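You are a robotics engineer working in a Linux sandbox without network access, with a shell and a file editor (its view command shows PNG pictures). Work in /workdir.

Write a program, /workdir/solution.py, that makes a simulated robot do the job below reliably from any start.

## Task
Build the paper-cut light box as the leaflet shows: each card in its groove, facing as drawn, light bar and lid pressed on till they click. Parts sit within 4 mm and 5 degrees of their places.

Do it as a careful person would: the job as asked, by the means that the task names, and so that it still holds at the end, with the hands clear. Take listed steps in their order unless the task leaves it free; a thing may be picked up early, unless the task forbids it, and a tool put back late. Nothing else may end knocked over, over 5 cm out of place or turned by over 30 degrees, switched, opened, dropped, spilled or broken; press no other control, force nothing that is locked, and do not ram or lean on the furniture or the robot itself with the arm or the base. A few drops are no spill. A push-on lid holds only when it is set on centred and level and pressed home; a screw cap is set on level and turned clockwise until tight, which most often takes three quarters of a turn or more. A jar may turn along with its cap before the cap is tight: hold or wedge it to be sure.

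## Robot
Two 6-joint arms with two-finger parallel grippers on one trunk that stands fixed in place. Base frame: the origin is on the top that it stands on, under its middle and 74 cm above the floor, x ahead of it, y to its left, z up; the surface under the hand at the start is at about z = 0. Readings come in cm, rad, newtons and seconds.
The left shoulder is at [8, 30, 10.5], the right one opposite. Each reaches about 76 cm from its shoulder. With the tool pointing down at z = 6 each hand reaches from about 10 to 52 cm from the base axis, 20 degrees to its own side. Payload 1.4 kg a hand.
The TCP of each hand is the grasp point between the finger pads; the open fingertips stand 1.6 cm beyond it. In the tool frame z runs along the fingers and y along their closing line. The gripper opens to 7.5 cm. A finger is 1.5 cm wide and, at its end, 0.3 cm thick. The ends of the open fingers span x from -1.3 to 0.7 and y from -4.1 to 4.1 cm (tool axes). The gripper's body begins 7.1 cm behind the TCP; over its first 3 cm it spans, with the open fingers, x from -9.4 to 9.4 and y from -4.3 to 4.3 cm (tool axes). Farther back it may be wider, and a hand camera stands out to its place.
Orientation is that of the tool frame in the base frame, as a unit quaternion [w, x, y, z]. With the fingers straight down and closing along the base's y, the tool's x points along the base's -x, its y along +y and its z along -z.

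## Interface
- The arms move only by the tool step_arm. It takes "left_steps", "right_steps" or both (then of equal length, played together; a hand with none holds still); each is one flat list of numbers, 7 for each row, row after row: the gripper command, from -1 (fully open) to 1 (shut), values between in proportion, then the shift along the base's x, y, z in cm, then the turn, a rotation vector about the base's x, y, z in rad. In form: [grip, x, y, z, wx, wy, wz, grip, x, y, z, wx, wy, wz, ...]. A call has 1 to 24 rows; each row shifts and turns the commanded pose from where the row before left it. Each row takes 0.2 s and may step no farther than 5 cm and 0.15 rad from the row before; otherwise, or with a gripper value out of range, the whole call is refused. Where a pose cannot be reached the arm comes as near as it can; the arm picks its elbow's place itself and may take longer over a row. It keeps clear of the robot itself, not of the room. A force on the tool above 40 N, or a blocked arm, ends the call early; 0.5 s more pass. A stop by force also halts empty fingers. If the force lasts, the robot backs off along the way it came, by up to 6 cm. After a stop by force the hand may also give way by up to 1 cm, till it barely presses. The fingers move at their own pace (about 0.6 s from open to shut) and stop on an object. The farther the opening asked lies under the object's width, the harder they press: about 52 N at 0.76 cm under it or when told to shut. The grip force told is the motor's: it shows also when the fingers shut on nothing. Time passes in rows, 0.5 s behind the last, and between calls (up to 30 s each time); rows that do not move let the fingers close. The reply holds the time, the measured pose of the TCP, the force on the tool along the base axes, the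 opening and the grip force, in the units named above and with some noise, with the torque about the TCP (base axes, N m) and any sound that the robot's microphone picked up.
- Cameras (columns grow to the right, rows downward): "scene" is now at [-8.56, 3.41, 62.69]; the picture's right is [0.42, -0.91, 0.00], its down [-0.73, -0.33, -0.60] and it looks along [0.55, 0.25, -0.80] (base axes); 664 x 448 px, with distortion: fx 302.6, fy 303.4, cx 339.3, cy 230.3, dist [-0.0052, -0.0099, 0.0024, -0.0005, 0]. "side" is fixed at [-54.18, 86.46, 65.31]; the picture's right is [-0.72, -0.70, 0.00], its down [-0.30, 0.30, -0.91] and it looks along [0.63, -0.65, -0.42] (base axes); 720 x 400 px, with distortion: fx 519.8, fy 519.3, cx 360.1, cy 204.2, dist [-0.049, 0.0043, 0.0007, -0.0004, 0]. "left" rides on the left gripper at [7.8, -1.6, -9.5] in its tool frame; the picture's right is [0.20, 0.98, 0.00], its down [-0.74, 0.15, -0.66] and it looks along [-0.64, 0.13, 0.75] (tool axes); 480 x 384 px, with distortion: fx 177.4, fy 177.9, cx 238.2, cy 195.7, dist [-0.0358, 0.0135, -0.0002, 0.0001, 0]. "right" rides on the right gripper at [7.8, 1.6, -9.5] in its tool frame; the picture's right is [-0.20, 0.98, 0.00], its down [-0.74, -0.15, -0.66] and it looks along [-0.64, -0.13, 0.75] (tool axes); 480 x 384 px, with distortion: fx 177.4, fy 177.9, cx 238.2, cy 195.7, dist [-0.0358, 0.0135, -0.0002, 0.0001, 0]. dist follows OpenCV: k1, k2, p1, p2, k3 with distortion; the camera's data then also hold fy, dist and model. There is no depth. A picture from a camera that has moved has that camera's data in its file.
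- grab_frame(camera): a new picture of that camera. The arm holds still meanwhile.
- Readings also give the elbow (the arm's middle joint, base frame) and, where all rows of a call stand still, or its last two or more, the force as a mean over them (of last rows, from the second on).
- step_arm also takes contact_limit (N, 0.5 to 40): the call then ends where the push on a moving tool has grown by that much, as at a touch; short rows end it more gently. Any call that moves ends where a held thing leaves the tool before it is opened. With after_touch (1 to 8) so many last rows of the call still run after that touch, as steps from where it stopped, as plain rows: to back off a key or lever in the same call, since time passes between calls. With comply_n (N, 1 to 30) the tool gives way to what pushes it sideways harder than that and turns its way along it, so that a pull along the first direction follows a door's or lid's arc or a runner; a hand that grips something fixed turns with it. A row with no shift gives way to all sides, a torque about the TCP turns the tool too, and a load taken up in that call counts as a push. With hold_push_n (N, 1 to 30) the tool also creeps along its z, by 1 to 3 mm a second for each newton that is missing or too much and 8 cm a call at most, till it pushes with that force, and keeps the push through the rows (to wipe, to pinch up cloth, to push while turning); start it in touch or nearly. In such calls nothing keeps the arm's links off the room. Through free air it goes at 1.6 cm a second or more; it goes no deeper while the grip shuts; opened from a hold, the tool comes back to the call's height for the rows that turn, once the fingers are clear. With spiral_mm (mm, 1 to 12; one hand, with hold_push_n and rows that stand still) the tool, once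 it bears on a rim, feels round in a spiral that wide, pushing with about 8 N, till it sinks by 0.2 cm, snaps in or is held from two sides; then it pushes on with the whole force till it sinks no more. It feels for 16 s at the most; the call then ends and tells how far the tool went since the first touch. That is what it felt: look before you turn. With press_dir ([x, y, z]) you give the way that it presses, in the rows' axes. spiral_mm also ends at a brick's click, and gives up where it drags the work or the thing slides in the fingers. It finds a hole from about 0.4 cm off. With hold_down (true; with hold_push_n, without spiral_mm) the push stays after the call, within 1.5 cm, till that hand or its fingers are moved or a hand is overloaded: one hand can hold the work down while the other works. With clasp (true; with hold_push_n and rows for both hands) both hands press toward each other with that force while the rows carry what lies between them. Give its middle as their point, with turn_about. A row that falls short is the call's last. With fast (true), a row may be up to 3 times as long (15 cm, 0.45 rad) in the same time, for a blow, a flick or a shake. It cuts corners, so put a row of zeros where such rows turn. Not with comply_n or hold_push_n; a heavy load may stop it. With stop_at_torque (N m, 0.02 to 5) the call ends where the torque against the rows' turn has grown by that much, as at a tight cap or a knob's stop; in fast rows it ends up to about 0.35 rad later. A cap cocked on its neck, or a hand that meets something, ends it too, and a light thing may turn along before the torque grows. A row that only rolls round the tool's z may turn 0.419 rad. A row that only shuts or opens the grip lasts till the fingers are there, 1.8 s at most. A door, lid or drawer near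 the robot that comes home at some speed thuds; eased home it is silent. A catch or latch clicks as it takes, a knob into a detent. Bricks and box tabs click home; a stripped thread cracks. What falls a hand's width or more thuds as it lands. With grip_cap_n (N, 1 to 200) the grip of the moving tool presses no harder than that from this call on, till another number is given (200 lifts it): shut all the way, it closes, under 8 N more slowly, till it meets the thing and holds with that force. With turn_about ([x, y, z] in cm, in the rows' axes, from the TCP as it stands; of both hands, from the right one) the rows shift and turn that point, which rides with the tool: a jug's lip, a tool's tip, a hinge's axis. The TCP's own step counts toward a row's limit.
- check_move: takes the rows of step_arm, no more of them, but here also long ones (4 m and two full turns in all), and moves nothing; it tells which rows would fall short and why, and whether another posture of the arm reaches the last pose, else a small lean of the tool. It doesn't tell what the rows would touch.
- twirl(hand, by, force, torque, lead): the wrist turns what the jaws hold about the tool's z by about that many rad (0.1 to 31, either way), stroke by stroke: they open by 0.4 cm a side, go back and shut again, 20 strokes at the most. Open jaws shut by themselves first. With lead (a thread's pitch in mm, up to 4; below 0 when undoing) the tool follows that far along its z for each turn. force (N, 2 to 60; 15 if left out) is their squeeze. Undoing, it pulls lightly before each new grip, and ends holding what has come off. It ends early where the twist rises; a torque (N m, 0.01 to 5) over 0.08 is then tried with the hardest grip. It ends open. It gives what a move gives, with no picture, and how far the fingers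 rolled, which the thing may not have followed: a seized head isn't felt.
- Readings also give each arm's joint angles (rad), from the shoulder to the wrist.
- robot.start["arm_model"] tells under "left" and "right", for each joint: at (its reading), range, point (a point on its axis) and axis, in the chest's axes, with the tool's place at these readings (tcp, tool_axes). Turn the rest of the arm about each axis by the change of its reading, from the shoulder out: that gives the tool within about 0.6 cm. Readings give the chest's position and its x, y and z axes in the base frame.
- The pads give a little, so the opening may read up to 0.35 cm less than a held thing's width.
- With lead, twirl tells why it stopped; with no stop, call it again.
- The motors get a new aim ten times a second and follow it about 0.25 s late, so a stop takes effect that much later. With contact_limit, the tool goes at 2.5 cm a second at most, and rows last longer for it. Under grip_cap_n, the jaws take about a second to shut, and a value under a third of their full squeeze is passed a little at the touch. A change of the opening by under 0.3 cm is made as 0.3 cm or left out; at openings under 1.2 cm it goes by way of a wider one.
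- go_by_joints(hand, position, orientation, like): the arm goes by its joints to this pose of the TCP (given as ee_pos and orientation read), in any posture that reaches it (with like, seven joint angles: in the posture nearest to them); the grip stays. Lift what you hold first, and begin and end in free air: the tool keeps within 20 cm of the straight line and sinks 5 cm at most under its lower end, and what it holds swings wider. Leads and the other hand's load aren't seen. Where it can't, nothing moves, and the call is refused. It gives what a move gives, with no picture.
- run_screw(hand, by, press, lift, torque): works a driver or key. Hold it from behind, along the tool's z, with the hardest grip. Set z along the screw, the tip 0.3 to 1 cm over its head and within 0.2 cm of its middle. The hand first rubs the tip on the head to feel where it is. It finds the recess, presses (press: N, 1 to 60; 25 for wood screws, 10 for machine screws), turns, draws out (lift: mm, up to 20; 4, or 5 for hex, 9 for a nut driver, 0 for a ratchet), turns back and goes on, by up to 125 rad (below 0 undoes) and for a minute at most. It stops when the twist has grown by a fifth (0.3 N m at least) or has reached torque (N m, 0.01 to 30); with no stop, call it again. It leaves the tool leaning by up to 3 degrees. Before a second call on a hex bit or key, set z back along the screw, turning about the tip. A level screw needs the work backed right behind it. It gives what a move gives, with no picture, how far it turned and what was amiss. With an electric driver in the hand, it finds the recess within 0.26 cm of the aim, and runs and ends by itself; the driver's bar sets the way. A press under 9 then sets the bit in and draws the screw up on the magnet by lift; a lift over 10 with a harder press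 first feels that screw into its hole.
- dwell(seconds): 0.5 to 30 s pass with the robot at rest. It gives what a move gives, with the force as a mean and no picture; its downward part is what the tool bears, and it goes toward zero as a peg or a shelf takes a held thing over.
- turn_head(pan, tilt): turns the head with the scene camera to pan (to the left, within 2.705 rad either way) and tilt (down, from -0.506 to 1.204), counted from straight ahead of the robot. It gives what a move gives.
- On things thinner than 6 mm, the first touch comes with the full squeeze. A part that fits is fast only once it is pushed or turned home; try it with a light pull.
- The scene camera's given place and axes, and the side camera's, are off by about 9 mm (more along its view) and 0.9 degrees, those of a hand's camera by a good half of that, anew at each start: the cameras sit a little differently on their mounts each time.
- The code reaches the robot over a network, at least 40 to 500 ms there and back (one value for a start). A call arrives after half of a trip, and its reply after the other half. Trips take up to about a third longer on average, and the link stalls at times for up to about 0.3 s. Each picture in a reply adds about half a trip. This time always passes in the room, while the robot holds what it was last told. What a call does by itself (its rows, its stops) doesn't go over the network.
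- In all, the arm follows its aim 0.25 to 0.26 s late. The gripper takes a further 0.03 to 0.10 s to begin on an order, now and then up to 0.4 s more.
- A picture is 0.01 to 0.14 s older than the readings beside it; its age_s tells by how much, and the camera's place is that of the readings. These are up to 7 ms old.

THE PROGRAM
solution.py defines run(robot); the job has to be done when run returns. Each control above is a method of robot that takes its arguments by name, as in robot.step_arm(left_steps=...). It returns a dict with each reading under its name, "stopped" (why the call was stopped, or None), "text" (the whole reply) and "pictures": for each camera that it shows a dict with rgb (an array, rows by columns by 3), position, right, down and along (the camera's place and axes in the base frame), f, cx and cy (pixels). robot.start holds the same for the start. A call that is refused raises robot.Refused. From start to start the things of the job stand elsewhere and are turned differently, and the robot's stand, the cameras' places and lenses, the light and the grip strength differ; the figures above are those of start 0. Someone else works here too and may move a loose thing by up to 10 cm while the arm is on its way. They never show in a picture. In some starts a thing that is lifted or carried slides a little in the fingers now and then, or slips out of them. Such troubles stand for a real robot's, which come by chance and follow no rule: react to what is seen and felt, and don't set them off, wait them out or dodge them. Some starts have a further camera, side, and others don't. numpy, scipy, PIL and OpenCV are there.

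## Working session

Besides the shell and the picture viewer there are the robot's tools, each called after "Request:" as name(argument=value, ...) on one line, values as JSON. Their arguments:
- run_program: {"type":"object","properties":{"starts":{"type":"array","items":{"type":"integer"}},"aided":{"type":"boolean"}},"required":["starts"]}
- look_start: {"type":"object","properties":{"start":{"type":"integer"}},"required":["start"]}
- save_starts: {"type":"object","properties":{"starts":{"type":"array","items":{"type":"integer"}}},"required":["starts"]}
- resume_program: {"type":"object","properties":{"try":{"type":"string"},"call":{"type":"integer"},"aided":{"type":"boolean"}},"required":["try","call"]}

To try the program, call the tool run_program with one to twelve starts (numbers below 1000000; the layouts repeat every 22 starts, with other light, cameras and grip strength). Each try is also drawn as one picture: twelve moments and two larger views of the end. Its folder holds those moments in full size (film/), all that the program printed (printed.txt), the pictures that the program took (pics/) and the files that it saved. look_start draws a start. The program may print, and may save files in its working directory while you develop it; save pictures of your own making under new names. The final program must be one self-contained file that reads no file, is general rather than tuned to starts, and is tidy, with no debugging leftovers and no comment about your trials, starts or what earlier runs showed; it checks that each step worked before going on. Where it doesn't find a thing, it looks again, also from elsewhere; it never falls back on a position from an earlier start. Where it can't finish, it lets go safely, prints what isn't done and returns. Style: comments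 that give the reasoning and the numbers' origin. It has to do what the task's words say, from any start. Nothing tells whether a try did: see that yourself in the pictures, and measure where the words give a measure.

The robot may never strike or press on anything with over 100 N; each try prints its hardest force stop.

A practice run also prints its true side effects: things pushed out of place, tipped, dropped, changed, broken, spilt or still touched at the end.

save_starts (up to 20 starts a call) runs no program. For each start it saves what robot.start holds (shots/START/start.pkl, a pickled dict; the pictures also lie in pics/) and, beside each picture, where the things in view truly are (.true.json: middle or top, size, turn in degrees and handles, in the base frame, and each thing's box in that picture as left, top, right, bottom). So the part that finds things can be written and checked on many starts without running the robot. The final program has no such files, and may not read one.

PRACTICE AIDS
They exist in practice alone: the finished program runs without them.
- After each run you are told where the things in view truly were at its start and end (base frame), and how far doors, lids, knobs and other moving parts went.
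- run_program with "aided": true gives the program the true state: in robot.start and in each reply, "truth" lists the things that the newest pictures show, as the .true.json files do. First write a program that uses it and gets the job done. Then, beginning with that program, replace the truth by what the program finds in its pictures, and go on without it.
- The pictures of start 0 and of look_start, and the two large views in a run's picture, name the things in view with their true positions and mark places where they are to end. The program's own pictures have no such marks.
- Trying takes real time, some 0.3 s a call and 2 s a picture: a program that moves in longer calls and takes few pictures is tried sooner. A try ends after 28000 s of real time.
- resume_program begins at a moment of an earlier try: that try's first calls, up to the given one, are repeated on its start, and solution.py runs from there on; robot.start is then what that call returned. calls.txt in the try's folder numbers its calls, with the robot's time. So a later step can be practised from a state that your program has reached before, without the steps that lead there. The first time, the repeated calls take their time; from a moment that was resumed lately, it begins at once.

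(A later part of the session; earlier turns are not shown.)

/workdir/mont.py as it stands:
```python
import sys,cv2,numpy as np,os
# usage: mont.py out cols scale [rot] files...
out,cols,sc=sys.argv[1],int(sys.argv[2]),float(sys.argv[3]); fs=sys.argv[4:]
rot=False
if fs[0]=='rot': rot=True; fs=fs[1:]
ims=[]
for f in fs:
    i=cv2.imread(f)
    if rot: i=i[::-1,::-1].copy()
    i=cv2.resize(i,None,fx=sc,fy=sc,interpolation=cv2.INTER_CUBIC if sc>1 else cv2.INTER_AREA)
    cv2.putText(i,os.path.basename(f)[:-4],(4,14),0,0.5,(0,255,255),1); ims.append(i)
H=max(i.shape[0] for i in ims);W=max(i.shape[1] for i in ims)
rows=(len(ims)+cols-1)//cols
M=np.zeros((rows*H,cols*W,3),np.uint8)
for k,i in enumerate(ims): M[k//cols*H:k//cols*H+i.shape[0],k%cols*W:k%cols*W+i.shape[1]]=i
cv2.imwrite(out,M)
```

View /workdir/v/a.png

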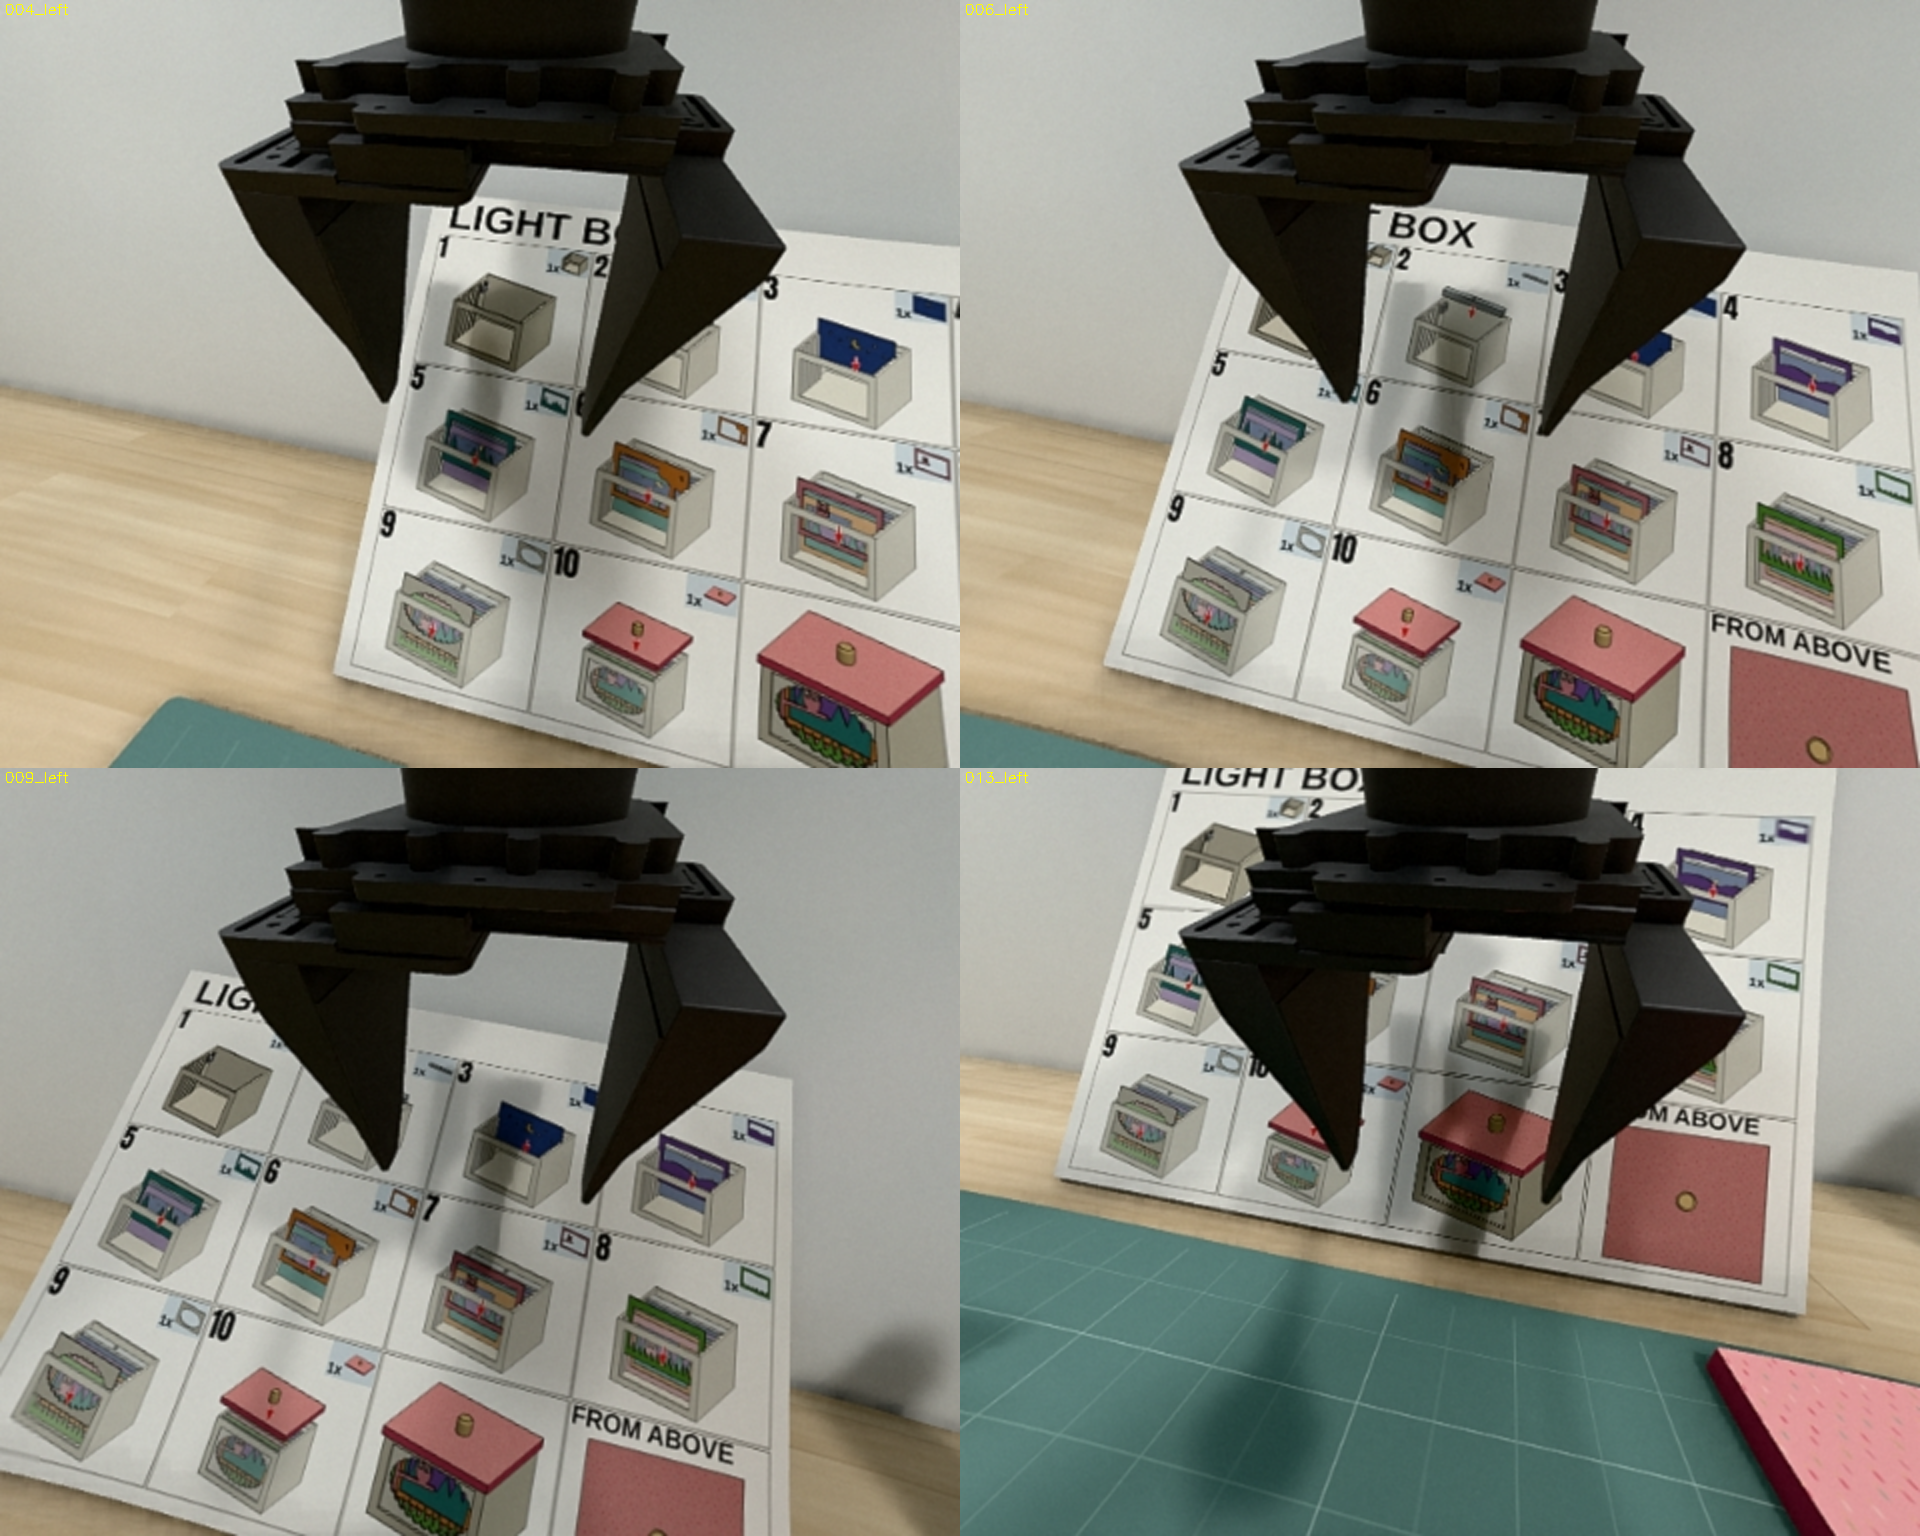

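```bash
cd /workdir && P=runs/004_start0/pics; python3 mont.py v/a.png 3 1.35 rot $P/029_left.png $P/033_left.png $P/036_left.png $P/043_right.png $P/048_right.png $P/050_right.png
```

```text
(no output)
```

View /workdir/v/a.png

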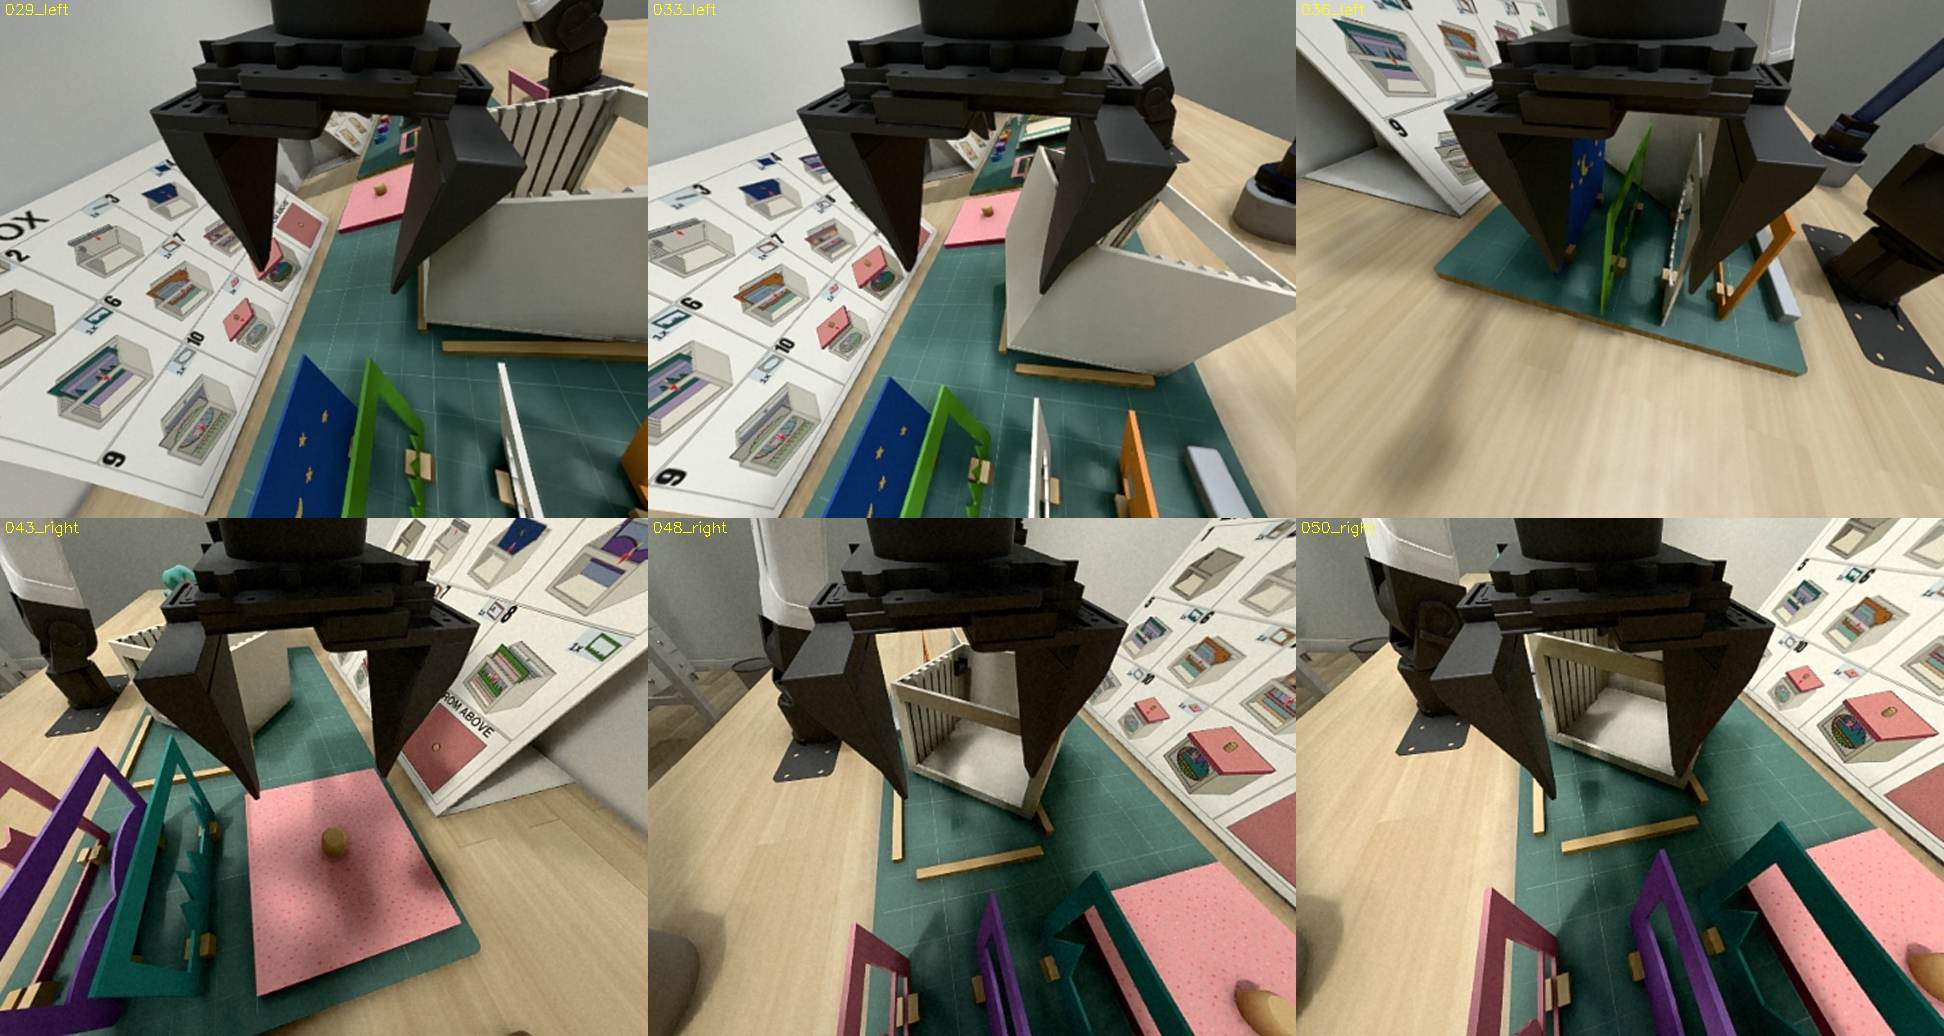

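```bash
cd /workdir && mkdir -p src && cat > src/kin.py <<'EOF'
import numpy as np
import cv2
from scipy.spatial.transform import Rotation

def rot(v):
    return cv2.Rodrigues(np.asarray(v, float))[0]
def rotvec(R):
    return Rotation.from_matrix(R).as_rotvec()
def rx(d): return rot([np.radians(d),0,0])
def ry(d): return rot([0,np.radians(d),0])
def rz(d): return rot([0,0,np.radians(d)])
def pose(p=(0,0,0), R=None):
    T=np.eye(4); T[:3,3]=p
    if R is not None: T[:3,:3]=R
    return T
inv=np.linalg.inv
DOWN=np.diag([-1.,1,-1])
JOINTS=[0,1,3,4,5,6]
def R_of(q): return Rotation.from_quat([q[1],q[2],q[3],q[0]]).as_matrix()
class Chain:
    def __init__(s, start, hand):
        m=start['arm_model'][hand]
        C=pose(start['chest position'],np.array(start['chest axes']).T)
        s.at=np.array(m['at'])[JOINTS]
        s.lo,s.hi=np.array(m['range'])[JOINTS].T
        s.pt=np.array(m['point'])[JOINTS]@C[:3,:3].T+C[:3,3]
        a=np.array(m['axis'])[JOINTS]@C[:3,:3].T
        s.ax=a/np.linalg.norm(a,axis=1)[:,None]
        s.T0=C@pose(m['tcp'],Rotation.from_matrix(np.array(m['tool_axes']).T).as_matrix())
    def fk(s,q,jac=False):
        R=np.eye(3);p=np.zeros(3);A=[];P=[]
        for a,pt,d in zip(s.ax,s.pt,q-s.at):
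            A.append(R@a);P.append(R@pt+p)
            r=rot(a*d); p=p+R@(pt-r@pt); R=R@r
        T=pose(p,R)@s.T0
        if not jac: return T
        A=np.array(A);P=np.array(P)
        return T,np.vstack([np.cross(A,T[:3,3]-P).T,A.T]),P
    def ik(s,T,q=None):
        q=(s.at if q is None else q).copy()
        W=np.array([1,1,1,20,20,20.])
        for _ in range(60):
            F,J,_p=s.fk(q,True)
            e=np.r_[T[:3,3]-F[:3,3],rotvec(T[:3,:3]@F[:3,:3].T)]*W
            if np.abs(e).max()<1e-3: return q,min((q-s.lo).min(),(s.hi-q).min())
            J=J*W[:,None]
            d=np.linalg.solve(J.T@J+0.05*np.eye(6),J.T@e)
            q=q+d*min(1,0.4/np.abs(d).max())
        return q,-9.
EOF
cat > t1.py <<'EOF'
import sys,pickle; sys.path.insert(0,'src')
from kin import *
s=pickle.load(open('shots/0/start.pkl','rb'))
ch={h:Chain(s,h) for h in('left','right')}
log=pickle.load(open('runs/004_start0/log.pkl','rb'))
for r in log[::6]:
    for h in ch:
        T=ch[h].fk(np.array(r[h+'_joint angles'])[JOINTS])
        print(h,np.round(T[:3,3]-r[h+'_ee_pos'],2),np.round(np.degrees(rotvec(T[:3,:3]@R_of(r[h+'_orientation']).T)),2),end=' | ')
    print()
np.set_printoptions(precision=2,suppress=True,linewidth=200)
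for h,sg,pts in (('left',-1,[(37,33.5,11),(37,33.5,14),(37,33.5,23),(22.8,33.5,11),(22.8,33.5,23),(22.8,28.5,11),(22.8,28.5,23),(27,13,23),(19.5,13,23),(27,13,12),(19.5,13,12),(27,8,23),(19.5,8,23)]),('right',1,[(18.3,-7.5,11),(18.3,-12.5,11),(18.3,-12.5,23),(28.2,-12.5,11),(28.2,-12.5,23),(27,13,23),(19.5,13,23),(27,13,12),(19.5,13,12),(27,8,23),(37,33.5,11),(22.8,33.5,11)])):
    print(h,pts)
    for yaw in (90,-90):
        for tilt in (-45,-30,0,10,15,20,25,30,35,40,45,60):
            R=rx(sg*tilt)@rz(sg*yaw)@DOWN
            print(yaw,tilt,np.array([ch[h].ik(pose(p,R))[1] for p in pts]))
EOF
python3 t1.py
```

```text
left [ 0.03  0.02 -0.02] [ 0.12 -0.02 -0.07] | right [0.03 0.02 0.01] [-0.07 -0.08 -0.  ] | 
left [0.05 0.06 0.06] [-0.08 -0.08  0.  ] | right [0.03 0.02 0.01] [-0.07 -0.08 -0.  ] | 
left [-0.   -0.03  0.01] [-0.06 -0.   -0.15] | right [0.03 0.03 0.01] [-0.07 -0.08 -0.  ] | 
left [0.03 0.03 0.01] [ 0.08 -0.05  0.03] | right [0.03 0.03 0.01] [-0.07 -0.08 -0.  ] | Traceback (most recent call last):
  File "/workdir/t1.py", line 8, in <module>
    T=ch[h].fk(np.array(r[h+'_joint angles'])[JOINTS])
                        ~^^^^^^^^^^^^^^^^^^^
KeyError: 'left_joint angles'
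```

```bash
cd /workdir && sed -i 's/for r in log\[::6\]:/print(log[1].keys(),log[0].keys())\nfor r in []:/' t1.py && python3 t1.py
```

```text
dict_keys(['stopped', 'text', 'taken', 'truth', 'pictures']) dict_keys(['stopped', 'text', 'clock', 'left_ee_pos', 'left_orientation', 'left_wrist_force', 'left_torque', 'left_opening', 'left_gripper_force', 'left_joint angles', 'left_elbow', 'left hand out of reach, approached as far as the arm can', 'right_ee_pos', 'right_orientation', 'right_wrist_force', 'right_torque', 'right_opening', 'right_gripper_force', 'right_joint angles', 'right_elbow', "left joints allow a turn about the tool's z of", 'chest position', 'chest axes', 'head pan, tilt', 'truth', 'pictures'])
left [(37, 33.5, 11), (37, 33.5, 14), (37, 33.5, 23), (22.8, 33.5, 11), (22.8, 33.5, 23), (22.8, 28.5, 11), (22.8, 28.5, 23), (27, 13, 23), (19.5, 13, 23), (27, 13, 12), (19.5, 13, 12), (27, 8, 23), (19.5, 8, 23)]
90 -45 [ 0.21  0.1  -0.25  0.14 -0.36  0.05 -0.44 -0.74 -0.67 -0.29 -0.25 -9.   -0.85]
90 -30 [ 0.27  0.16 -0.21  0.18 -0.3   0.12 -0.36 -0.58 -0.54 -0.11 -0.09 -9.   -0.67]
90 0 [ 0.27  0.15 -0.24  0.2  -0.26  0.21 -0.25 -0.23 -0.21  0.23  0.24 -0.29 -0.23]
90 10 [ 0.24  0.12 -0.28  0.16 -0.3   0.21 -0.25 -0.12 -0.09  0.34  0.34 -0.13 -0.08]
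90 15 [ 0.21  0.09 -0.31  0.13 -0.33  0.19 -0.26 -0.06 -0.04  0.39  0.39 -0.05 -0.  ]
90 20 [ 0.19  0.07 -0.34  0.1  -0.37  0.17 -0.28 -0.01  0.02  0.43  0.44  0.02  0.07]
90 25 [ 0.15  0.03 -0.37  0.06 -0.41  0.15 -0.31  0.04  0.07  0.48  0.49  0.1   0.15]
90 30 [ 0.11 -0.01 -0.41 -0.01 -0.46  0.11 -0.35  0.09  0.12  0.52  0.53  0.17  0.22]
90 35 [ 0.07 -0.05 -0.45 -0.11 -0.51  0.07 -0.39  0.13  0.17  0.56  0.57  0.24  0.29]
90 40 [ 0.02 -0.1  -0.5  -0.21 -0.57  0.02 -0.44  0.17  0.21  0.6   0.61  0.31  0.37]
90 45 [-0.04 -0.16 -0.56 -0.31 -0.62 -0.05 -0.5   0.21  0.25  0.64  0.65  0.38  0.44]
90 60 [-0.3  -0.38 -0.77 -0.59 -0.78 -0.42 -0.69  0.32  0.36  0.53  0.54  0.62  0.69]
-90 -45 [ 0.17  0.05 -0.33  0.03 -0.43 -0.22 -0.58 -0.86 -0.83 -0.56 -0.73 -9.   -0.95]
-90 -30 [ 0.25  0.13 -0.26  0.17 -0.29  0.05 -0.42 -0.63 -0.64 -0.38 -0.58 -0.76 -0.7 ]
-90 0 [ 0.26  0.14 -0.25  0.22 -0.24  0.2  -0.26 -0.21 -0.26 -0.05 -0.26 -0.21 -0.43]
-90 10 [ 0.23  0.12 -0.28  0.19 -0.28  0.2  -0.26 -0.1  -0.15  0.05 -0.15 -0.13 -0.35]
-90 15 [ 0.22  0.1  -0.29  0.18 -0.3   0.19 -0.27 -0.05 -0.09  0.09 -0.09 -0.1  -0.31]
-90 20 [ 0.19  0.08 -0.31  0.15 -0.32  0.19 -0.29  0.   -0.03  0.14 -0.03 -0.06 -0.28]
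-90 25 [ 0.17  0.05 -0.33  0.13 -0.35  0.17 -0.3   0.04  0.01  0.18  0.03 -0.04 -0.24]
-90 30 [ 0.14  0.02 -0.36  0.1  -0.38  0.16 -0.32  0.08  0.04  0.23  0.09 -0.01 -0.21]
-90 35 [ 0.1  -0.01 -0.38  0.08 -0.41  0.14 -0.35  0.12  0.07  0.27  0.15  0.01 -0.19]
-90 40 [ 0.06 -0.05 -0.41  0.05 -0.43  0.12 -0.37  0.16  0.1   0.31  0.21  0.03 -0.17]
-90 45 [ 0.02 -0.09 -0.45  0.02 -0.46  0.1  -0.39  0.19  0.12  0.35  0.27  0.04 -0.15]
-90 60 [-0.14 -0.24 -0.57 -0.08 -0.54  0.02 -0.47  0.29  0.18  0.45  0.36  0.01 -0.19]
right [(18.3, -7.5, 11), (18.3, -12.5, 11), (18.3, -12.5, 23), (28.2, -12.5, 11), (28.2, -12.5, 23), (27, 13, 23), (19.5, 13, 23), (27, 13, 12), (19.5, 13, 12), (27, 8, 23), (37, 33.5, 11), (22.8, 33.5, 11)]
90 -45 [-0.35 -0.22 -0.68 -0.28 -0.78 -9.   -9.   -9.   -9.   -9.   -9.   -9.  ]
90 -30 [-0.15 -0.06 -0.54 -0.09 -0.61 -9.   -9.   -9.   -9.   -9.   -9.   -9.  ]
90 0 [ 0.28  0.28 -0.21  0.27 -0.24 -9.   -9.   -9.   -9.   -9.   -9.   -9.  ]
90 10 [ 0.42  0.38 -0.09  0.37 -0.12 -9.   -9.   -9.    0.06 -9.   -9.   -9.  ]
90 15 [ 0.49  0.44 -0.03  0.42 -0.07 -9.   -9.    0.05  0.24 -9.   -9.   -9.  ]
90 20 [ 0.56  0.49  0.03  0.47 -0.01 -9.   -9.    0.28  0.41 -9.   -9.   -9.  ]
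90 25 [ 0.63  0.54  0.08  0.52  0.04 -9.   -9.    0.44  0.55 -0.06 -9.   -9.  ]
90 30 [ 0.7   0.58  0.14  0.57  0.09 -9.    0.16  0.6   0.7   0.15 -9.   -9.  ]
90 35 [ 0.77  0.63  0.19  0.61  0.14  0.18  0.35  0.74  0.84  0.31 -9.   -9.  ]
90 40 [ 0.73  0.67  0.24  0.65  0.18  0.4   0.52  0.89  0.98  0.46 -9.   -9.  ]
90 45 [ 0.66  0.63  0.28  0.7   0.22  0.57  0.67  1.03  1.12  0.6  -9.   -9.  ]
90 60 [ 0.45  0.47  0.41  0.53  0.35  1.03  1.13  1.03  0.95  0.96 -9.    0.9 ]
-90 -45 [-0.81 -0.76 -0.84 -0.54 -0.89 -9.   -9.   -9.   -9.   -9.   -9.   -9.  ]
-90 -30 [-0.71 -0.63 -0.65 -0.36 -0.65 -9.   -9.   -9.   -9.   -9.   -9.   -9.  ]
-90 0 [-0.49 -0.33 -0.33 -0.04 -0.21 -9.   -9.   -0.58 -0.75 -9.   -9.   -9.  ]
-90 10 [-0.41 -0.21 -0.21  0.05 -0.09 -9.   -0.73 -0.56 -0.73 -0.49 -9.   -9.  ]
-90 15 [-0.38 -0.16 -0.16  0.09 -0.04 -0.55 -0.72 -0.55 -0.72 -0.48 -9.   -9.  ]
-90 20 [-0.34 -0.1  -0.1   0.14  0.01 -0.55 -0.72 -0.55 -0.72 -0.47 -9.   -9.  ]
-90 25 [-0.31 -0.04 -0.04  0.18  0.06 -0.55 -0.72 -0.55 -0.72 -0.47 -9.   -9.  ]
-90 30 [-0.28  0.02  0.02  0.22  0.1  -0.55 -0.72 -0.55 -0.72 -0.47 -9.   -9.  ]
-90 35 [-0.26  0.08  0.08  0.25  0.14 -0.56 -0.73 -0.56 -0.73 -0.48 -9.   -0.82]
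-90 40 [-0.24  0.14  0.11  0.29  0.18 -0.57 -0.74 -0.57 -0.74 -0.49 -9.   -0.83]
-90 45 [-0.23  0.2   0.14  0.32  0.21 -0.6  -0.76 -0.6  -0.76 -0.51 -9.   -0.84]
-90 60 [-0.28  0.28  0.21  0.41  0.33 -0.7  -0.83 -0.7  -0.83 -0.63 -0.76 -0.91]
```

```bash
cd /workdir && cat > src/exp.py <<'EOF'
import pickle
class A:
    def __init__(s,robot,h,log):
        s.r=robot;s.h=h;s.ch=Chain(robot.start,h);s.log=log
        s.q=np.array(robot.start[h+'_joint angles'])[JOINTS]; s.qc=s.ch.at.copy(); s.g=-1
    def toq(s,q,still=2,**kw):
        T0=s.ch.fk(s.qc)
        for n in range(1,200):
            Ts=[s.ch.fk(s.qc+(q-s.qc)*i/n) for i in range(n+1)]
            rows=[[s.g,*(b[:3,3]-a[:3,3]),*rotvec(b[:3,:3]@a[:3,:3].T)] for a,b in zip(Ts,Ts[1:])]
            if all(np.linalg.norm(r[1:4])<2.5 and np.linalg.norm(r[4:])<0.12 for r in rows): break
        rows+=[[s.g,0,0,0,0,0,0]]*still
        for i in range(0,len(rows),24):
            r=s.r.step_arm(**{s.h+'_steps':[float(x) for row in rows[i:i+24] for x in row]},**kw)
            ex=[l for l in r['text'].split('\n') if not l.startswith(('clock','left_','right_','chest','head')) and 'joints allow' not in l]
            if ex: print('   !!',ex)
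        s.qc=q.copy(); q0=s.q; s.q=np.array(r[s.h+'_joint angles'])[JOINTS]
        s.log.append(dict(h=s.h,qc=q.copy(),q=s.q,r={k:v for k,v in r.items() if k not in('truth',)}))
        print(s.h,'dq',np.round((s.q-q0)*1000).astype(int),'lag',np.round((q-s.q)*1000).astype(int),r[s.h+'_wrist_force'],r[s.h+'_opening'])
        return r
    def go(s,p,R,**kw):
        q,m=s.ch.ik(pose(p,R),s.qc)
        assert m>0.035,(p,m,q)
        return s.toq(q,**kw)
    def pic(s,c=None):
        r=s.r.grab_frame(camera=c or s.h); s.log.append(dict(pic=r['pictures'],truth=r.get('truth')))
EOF
cat > src/e1.py <<'EOF'
def run(robot):
    log=[]
    try: go(robot,log)
    finally: pickle.dump(log,open('log.pkl','wb'))
def go(robot,log):
    L=A(robot,'left',log);R=A(robot,'right',log)
    L.go([41,29,17],ry(-12)@DOWN)
    for g in (-1,0,0.5,1):
        L.g=g; L.toq(L.qc,still=4); L.pic()
    L.g=-1
    for p,yaw,t in [((40,14.5,15),0,3),((35,14.5,15),0,0),((35,9,15),-20,3),((33,5,15),-45,5),((28,5,15),-90,5),((23,3,15),-90,5),((25,9,15),-90,3),((30,12,14.5),-90,0),((20,12,14.5),-135,0),((25,13,23),-90,30),((35,20,16),0,5),((30,20,15),60,0),((29,17,14.5),80,0),((35,25,17),0,10),((35,42,17),20,10)]:
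        try: L.go(p,rz(yaw)@ry(-t)@DOWN); L.pic()
        except AssertionError as e: print('skip',e)
    R.go([41,-29,17],ry(-12)@DOWN)
    for g in (-1,0,0.5,1):
        R.g=g; R.toq(R.qc,still=4); R.pic()
    R.g=-1
    robot.turn_head(pan=0.2,tilt=1.0)
    for p,yaw,t in [((30,-7,15),20,3),((25,13,23),90,40),((25,13,18),90,30),((25,13,14.5),90,25),((20,13,20),70,30),((24,10,20),45,35),((14,10,20),45,35),((14,8,8),45,45),((14,8,20),45,35),((30,-10,20),60,25),((43,-5,16),60,20),((41,-5,8),90,30),((41,-8,16),60,20)]:
        try: R.go(p,rz(yaw)@ry(-t)@DOWN); R.pic()
        except AssertionError as e: print('skip',e)
        if p[2] in (23,14.5): R.pic('scene');R.pic('side')
EOF
cat src/kin.py src/exp.py src/e1.py > solution.py
```

```text
(no output)
```

Request:
run_program(starts=[10], aided=true)

```text
start 10: the program ran to its end; ended at 122 s after 77 calls; force stops 0; side effects: none; picture: runs/005_start10/film.png
truly, at the start (base frame, cm): scalloped mount middle [27.3, 33.5, 5.9], turned -90.0 degrees; grass layer middle [32.4, 33.5, 5.9], turned -90.0 degrees; owl layer middle [18.3, -7.5, 5.9], turned -90.0 degrees; tree layer middle [22.8, 33.5, 5.9], turned -90.0 degrees; fir layer middle [28.2, -7.5, 5.9], turned -90.0 degrees; hill layer middle [23.4, -7.5, 5.9], turned -90.0 degrees; sky layer middle [37.0, 33.5, 5.9], turned -90.0 degrees; battery light bar middle [38.3, 15.0, 1.7], turned -85.0 degrees; light box lid middle [39.1, -7.5, 2.4], turned -90.0 degrees; washi tape roll middle [42.9, -41.0, 1.7], turned -90.0 degrees; pink page frame middle [27.5, -29.5, 1.9], turned -90.0 degrees; light box leaflet middle [59.4, 17.6, 13.3], turned -90.0 degrees; sequin pot middle [42.9, -49.0, 2.0], turned -90.0 degrees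; light box case middle [25.0, 13.0, 6.2], turned -90.0 degrees; teal cover front middle [26.9, -46.9, 3.3], turned to 12.0 degrees (shut 90.0, open 0.0); teal cover spine middle [26.9, -54.8, 1.9], turned to -0.0 degrees (shut 90.0, open 0.0)
truly, at the end (base frame, cm): scalloped mount middle [27.3, 33.5, 5.9], turned -90.0 degrees; grass layer middle [32.4, 33.5, 5.9], turned -90.0 degrees; owl layer middle [18.3, -7.5, 5.9], turned -90.0 degrees; tree layer middle [22.8, 33.5, 5.9], turned -90.0 degrees; fir layer middle [28.2, -7.5, 5.9], turned -90.0 degrees; hill layer middle [23.4, -7.5, 5.9], turned -90.0 degrees; sky layer middle [37.0, 33.5, 5.9], turned -90.0 degrees; battery light bar middle [38.3, 15.0, 1.7], turned -85.0 degrees; light box lid middle [39.1, -7.5, 2.4], turned -90.0 degrees; light box case middle [25.0, 13.1, 6.2], turned -90.0 degrees; pink page frame middle [27.5, -29.5, 1.9], turned -90.0 degrees; light box leaflet middle [59.4, 17.6, 13.3], turned -90.0 degrees; washi tape roll middle [42.9, -41.0, 1.7], turned -90.0 degrees; teal cover front middle [26.9, -46.9, 3.3], turned to 12.0 degrees (shut 90.0, open 0.0); sequin pot middle [42.9, -49.0, 2.0], turned -90.0 degrees
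truly, parts that move: teal cover front turns from 90 (shut) to 0 (open) degrees: 12 at the start, 12 to 12 on the way, 12 at the end; teal cover spine turns from 90 (shut) to 0 (open) degrees: -0 at the start, -0 to -0 on the way, -0 at the end
-19] [3.9, -6.3, 4.3] 7.48
left dq [-169   33  -21    4   12 -166] lag [ -5  30 -35  15  21 -15] [-6.1, 5.7, -4.9] 7.48
left dq [ 331 -301  321   -2    3 -439] lag [  7 -16   8   1  18 -18] [4.0, -4.3, 3.8] 7.48
left dq [-497  -44 -266   16 -392  309] lag [ -8 -17 -22  19 -21  14] [-0.2, -0.3, -5.1] 7.48
left dq [-278  366 -151    2  415 1218] lag [ -8  19 -23 -10  21  20] [-7.4, 1.5, -4.2] 7.48
left dq [ -73 -195  279    3    0  979] lag [ -7 -21  13  -9  -5  17] [7.0, -2.2, 2.8] 7.48
left dq [100 -65  78  -5  -3 464] lag [ 11 -19  15 -21  -2  20] [6.7, 0.5, 3.8] 7.48
left dq [ -170   135  -253   -58    12 -1553] lag [ -6  23 -28 -16  14 -12] [-7.0, 0.1, -4.4] 7.48
left dq [-555   85 -103   -1   -4 -201] lag [ -4  15 -14  -5 -17 -12] [-6.7, -3.5, -6.2] 7.48
right dq [   6 -126   -9  -47    7   10] lag [ 12 -23   4 -16  17  17] [8.4, -1.0, 4.5] 7.5
right dq [0 0 0 0 0 0] lag [ 12 -23   4 -16  17  17] [7.0, 0.1, 3.9] 7.5
right dq [0 0 0 0 0 0] lag [ 12 -23   4 -16  17  17] [6.0, -1.0, 2.4] 3.79
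right dq [ 1 -2  2 -2  0  0] lag [ 11 -21   2 -14  17  17] [5.6, -0.5, 1.9] 1.9
right dq [0 0 0 0 1 0] lag [ 11 -21   2 -14  16  17] [5.1, -0.6, 2.1] 0.0
right dq [700  25  -5  61  11 346] lag [ 8 13 17 17 19 19] [-1.1, -1.6, 0.8] 7.5
right dq [ 356   57 -278 -300 -290 -728] lag [  8  22 -17 -26 -17 -16] [-4.9, -8.3, -6.8] 7.5
right dq [ 30 119 -33  33  49 -22] lag [  9  22 -24  21  17 -10] [-5.4, -11.6, -7.1] 7.5
right dq [14 51  2  0 40  0] lag [ 10  27   7  12  18 -13] [1.6, 0.9, 3.8] 7.5
right dq [ 136 -105   31   11  199  406] lag [  6 -23  17 -10  21  21] [4.1, 9.5, 5.7] 7.5
right dq [ -43 -129  222 -121  216  316] lag [ -8 -26   8 -15  20  20] [2.3, 9.2, 6.6] 7.5
right dq [246 -73  80  21 135 237] lag [  9 -32  18  22  19  19] [1.7, 8.1, 4.3] 7.5
   !! ["right hand out of reach, approached as far as the arm can: row 6 (row 6: the arm would meet the robot's body; short by 1.7 cm and 0.017 rad)"]
right dq [  55 -187  655 -562  113    4] lag [   0  -17  119 -143   26   -8] [-1.9, -0.3, 1.9] 7.5
right dq [ -50  120 -667  648  -92   -4] lag [ -3 -46 129 -83  -5  13] [-1.3, -8.0, -6.6] 7.5
right dq [-768 -145  134  106 -492 -881] lag [-36 -82 142 -62 -40 -40] [5.2, 5.7, 4.8] 7.5
right dq [ -91  646 -766  215   -4 -103] lag [ -24  -91  224 -136  -29  -25] [-10.5, -4.3, -8.4] 7.5
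right dq [ -43 -192  689 -428 -277 -525] lag [ -29  -59  121 -103  -43  -32] [8.4, 5.8, 2.0] 7.5
right dq [   1   -2 -333  290  232  457] lag [-17 -67 129 -84   5   8] [-3.2, -1.2, -3.7] 7.5
```

```bash
cd /workdir && head -24 runs/005_start10/printed.txt; P=runs/005_start10/pics; ls $P/*.png | xargs -n1 basename | tr '\n' ' '; F=($(ls $P/*left.png)); python3 mont.py v/a.png 3 1.35 rot ${F[@]:4:9}
```

```text
left dq [   7 -124  -16  -12    9    2] lag [  9 -13 -34  -9  18   7] [-0.9, 1.0, -2.8] 7.5
left dq [ 0 -2  0  0  0  0] lag [  9 -11 -34  -9  18   7] [-0.1, 1.8, -1.6] 7.5
left dq [ 0  0 -1  0  0  0] lag [  9 -11 -33  -9  18   7] [-2.0, 0.6, -4.6] 3.79
left dq [ 0  0 -2  0  0  0] lag [  9 -11 -31  -9  18   7] [-0.7, 0.4, -2.9] 1.9
left dq [2 0 0 0 0 0] lag [  7 -11 -31  -9  18   7] [-1.8, 0.7, -3.9] 0.0
skip ((40, 14.5, 15), np.float64(0.004179330603139242), array([0.3918365 , 0.55065353, 1.01090358, 1.53171067, 1.59081955,
       0.39140138]))
left dq [405  58 -33 115  -4 398] lag [  9  19 -20  20  16  16] [-8.3, 4.0, -4.4] 7.48
left dq [ 169   85 -133    7   14 -148] lag [  7  28 -31  12  15 -18] [-8.6, 6.8, -5.1] 7.48
left dq [ 150   17  -28    0   -3 -285] lag [  5  24 -26 -14   2 -21] [-6.7, 8.0, -5.7] 7.48
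left dq [ 154 -129  218  -54  -30 -632] lag [  5 -28  11 -17 -19 -19] [7.2, -6.7, 3.4] 7.48
left dq [152 -54  61 -19   0 119] lag [  3 -23  14 -20  -8  12] [5.7, -5.8, 4.2] 7.48
left dq [-126 -131  158   -6    2 -112] lag [-13 -17  11  -9   1 -19] [3.9, -6.3, 4.3] 7.48
left dq [-169   33  -21    4   12 -166] lag [ -5  30 -35  15  21 -15] [-6.1, 5.7, -4.9] 7.48
left dq [ 331 -301  321   -2    3 -439] lag [  7 -16   8   1  18 -18] [4.0, -4.3, 3.8] 7.48
left dq [-497  -44 -266   16 -392  309] lag [ -8 -17 -22  19 -21  14] [-0.2, -0.3, -5.1] 7.48
left dq [-278  366 -151    2  415 1218] lag [ -8  19 -23 -10  21  20] [-7.4, 1.5, -4.2] 7.48
left dq [ -73 -195  279    3    0  979] lag [ -7 -21  13  -9  -5  17] [7.0, -2.2, 2.8] 7.48
left dq [100 -65  78  -5  -3 464] lag [ 11 -19  15 -21  -2  20] [6.7, 0.5, 3.8] 7.48
left dq [ -170   135  -253   -58    12 -1553] lag [ -6  23 -28 -16  14 -12] [-7.0, 0.1, -4.4] 7.48
left dq [-555   85 -103   -1   -4 -201] lag [ -4  15 -14  -5 -17 -12] [-6.7, -3.5, -6.2] 7.48
right dq [   6 -126   -9  -47    7   10] lag [ 12 -23   4 -16  17  17] [8.4, -1.0, 4.5] 7.5
right dq [0 0 0 0 0 0] lag [ 12 -23   4 -16  17  17] [7.0, 0.1, 3.9] 7.5
right dq [0 0 0 0 0 0] lag [ 12 -23   4 -16  17  17] [6.0, -1.0, 2.4] 3.79
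000_left.png 000_right.png 000_scene.png 000_side.png 003_left.png 006_left.png 008_left.png 011_left.png 013_left.png 016_left.png 018_left.png 021_left.png 023_left.png 026_left.png 028_left.png 031_left.png 033_left.png 036_left.png 038_left.png 041_left.png 043_left.png 046_left.png 049_right.png 052_right.png 055_right.png 057_right.png 061_right.png 064_right.png 065_scene.png 066_side.png 068_right.png 071_right.png 072_scene.png 073_side.png 075_right.png 078_right.png 080_right.png 083_right.png 085_right.png 088_right.png 090_right.png 093_right.png 095_right.png 
```

View /workdir/v/a.png

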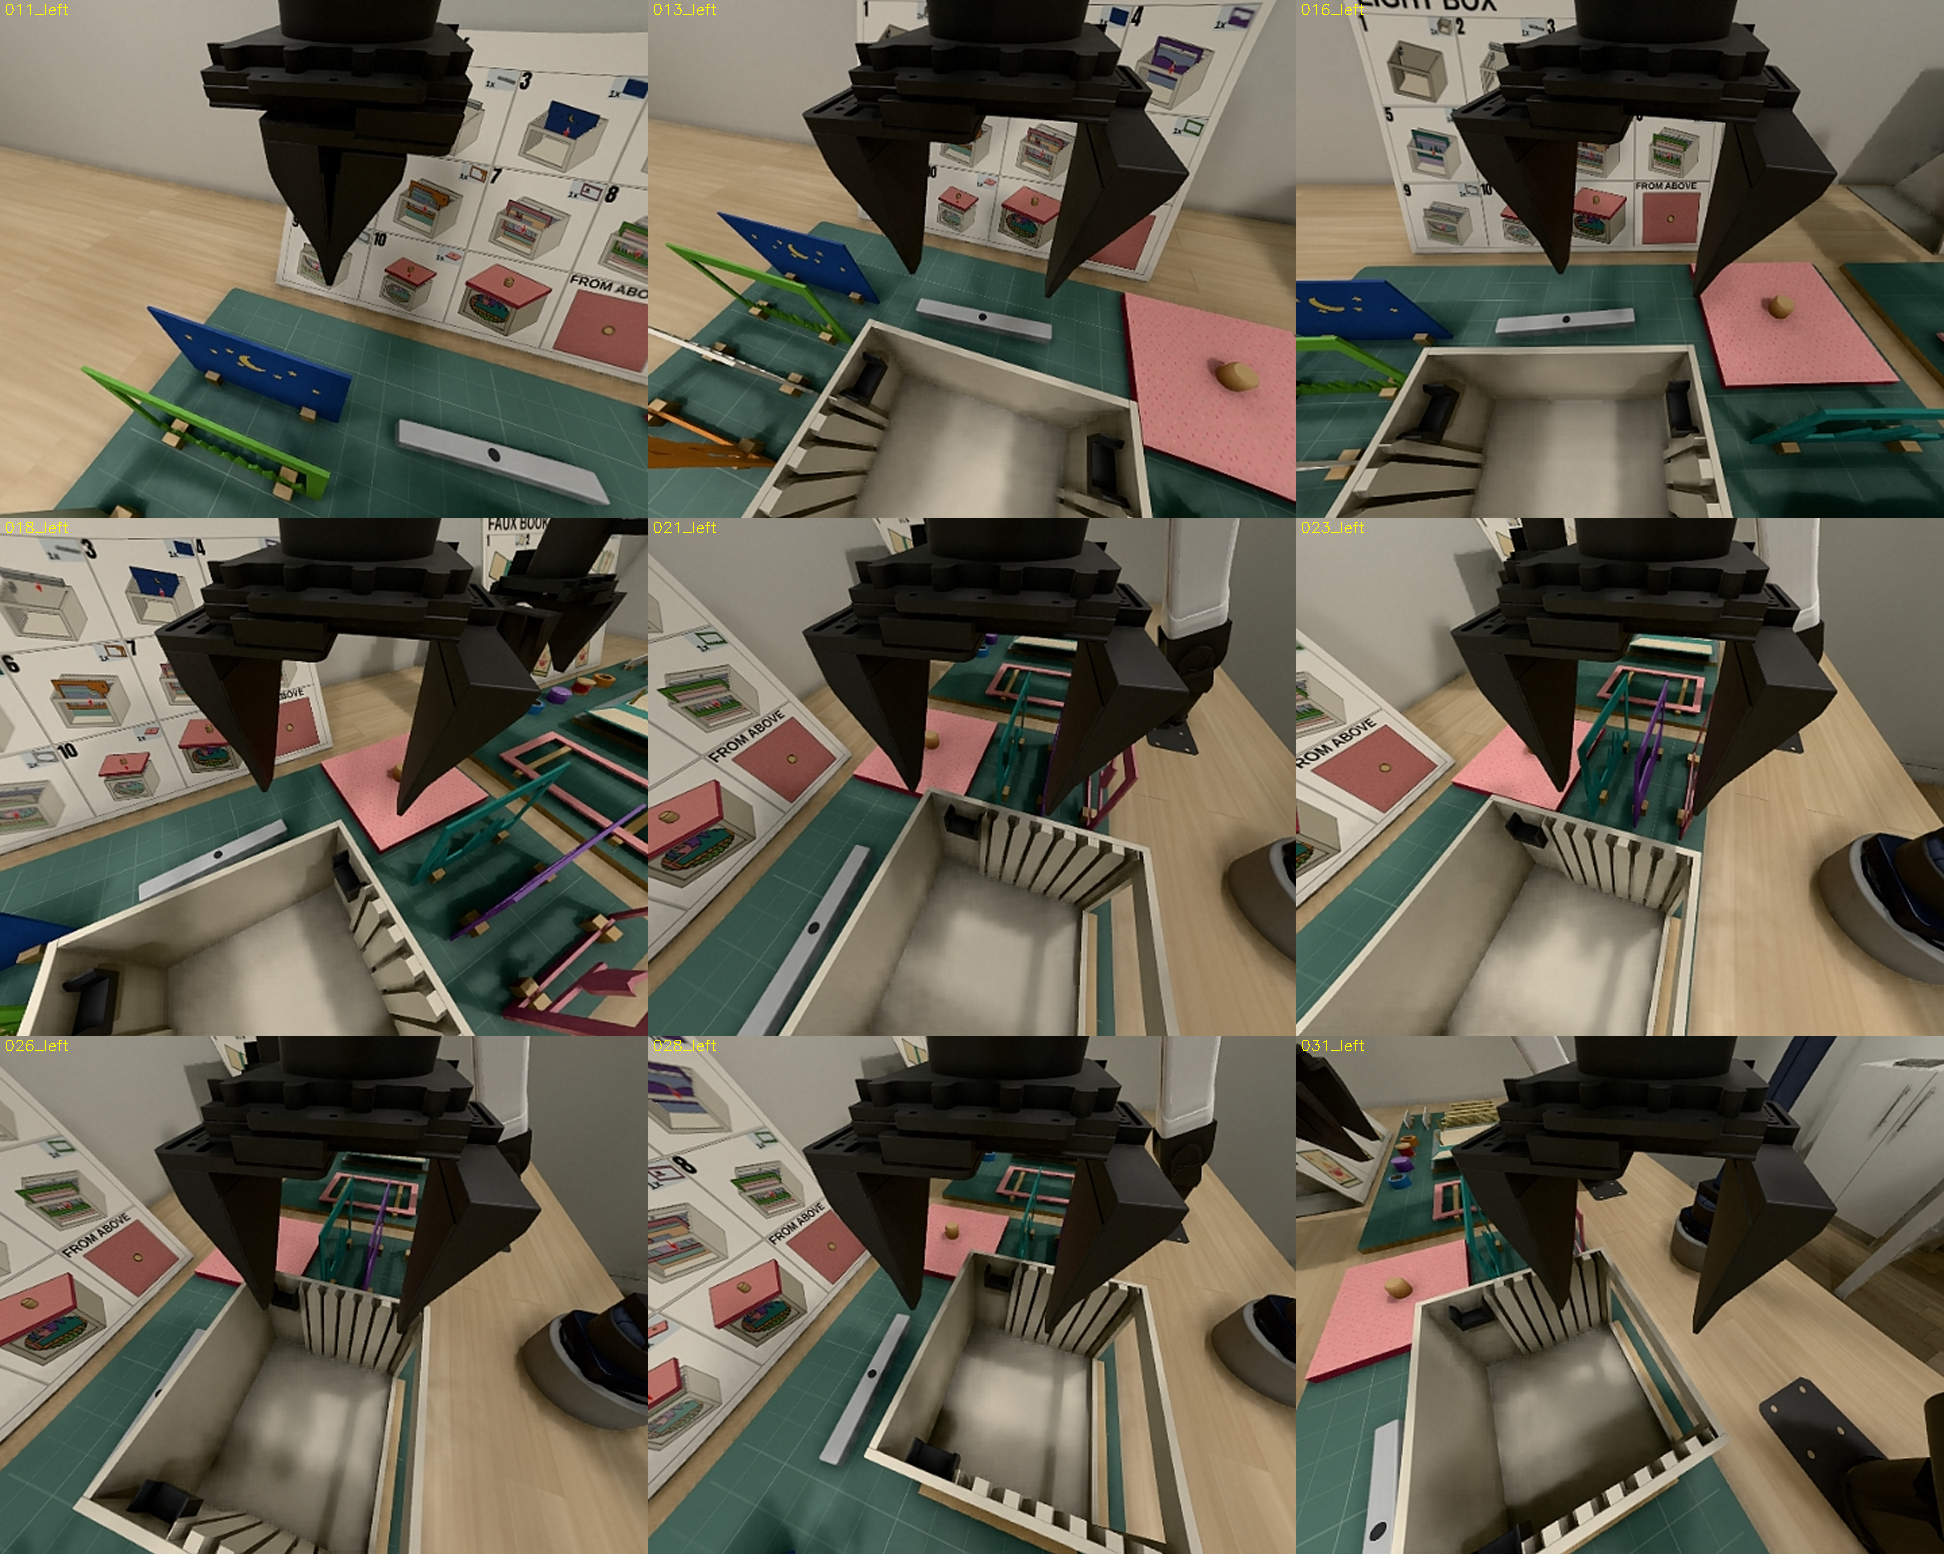

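```bash
cd /workdir && P=runs/005_start10/pics; python3 mont.py v/a.png 3 1.35 rot $P/033_left.png $P/038_left.png $P/064_right.png $P/068_right.png $P/071_right.png $P/078_right.png $P/083_right.png $P/090_right.png $P/093_right.png; python3 mont.py v/b.png 2 1.4 $P/065_scene.png $P/066_side.png $P/072_scene.png $P/073_side.png
```

```text
(no output)
```

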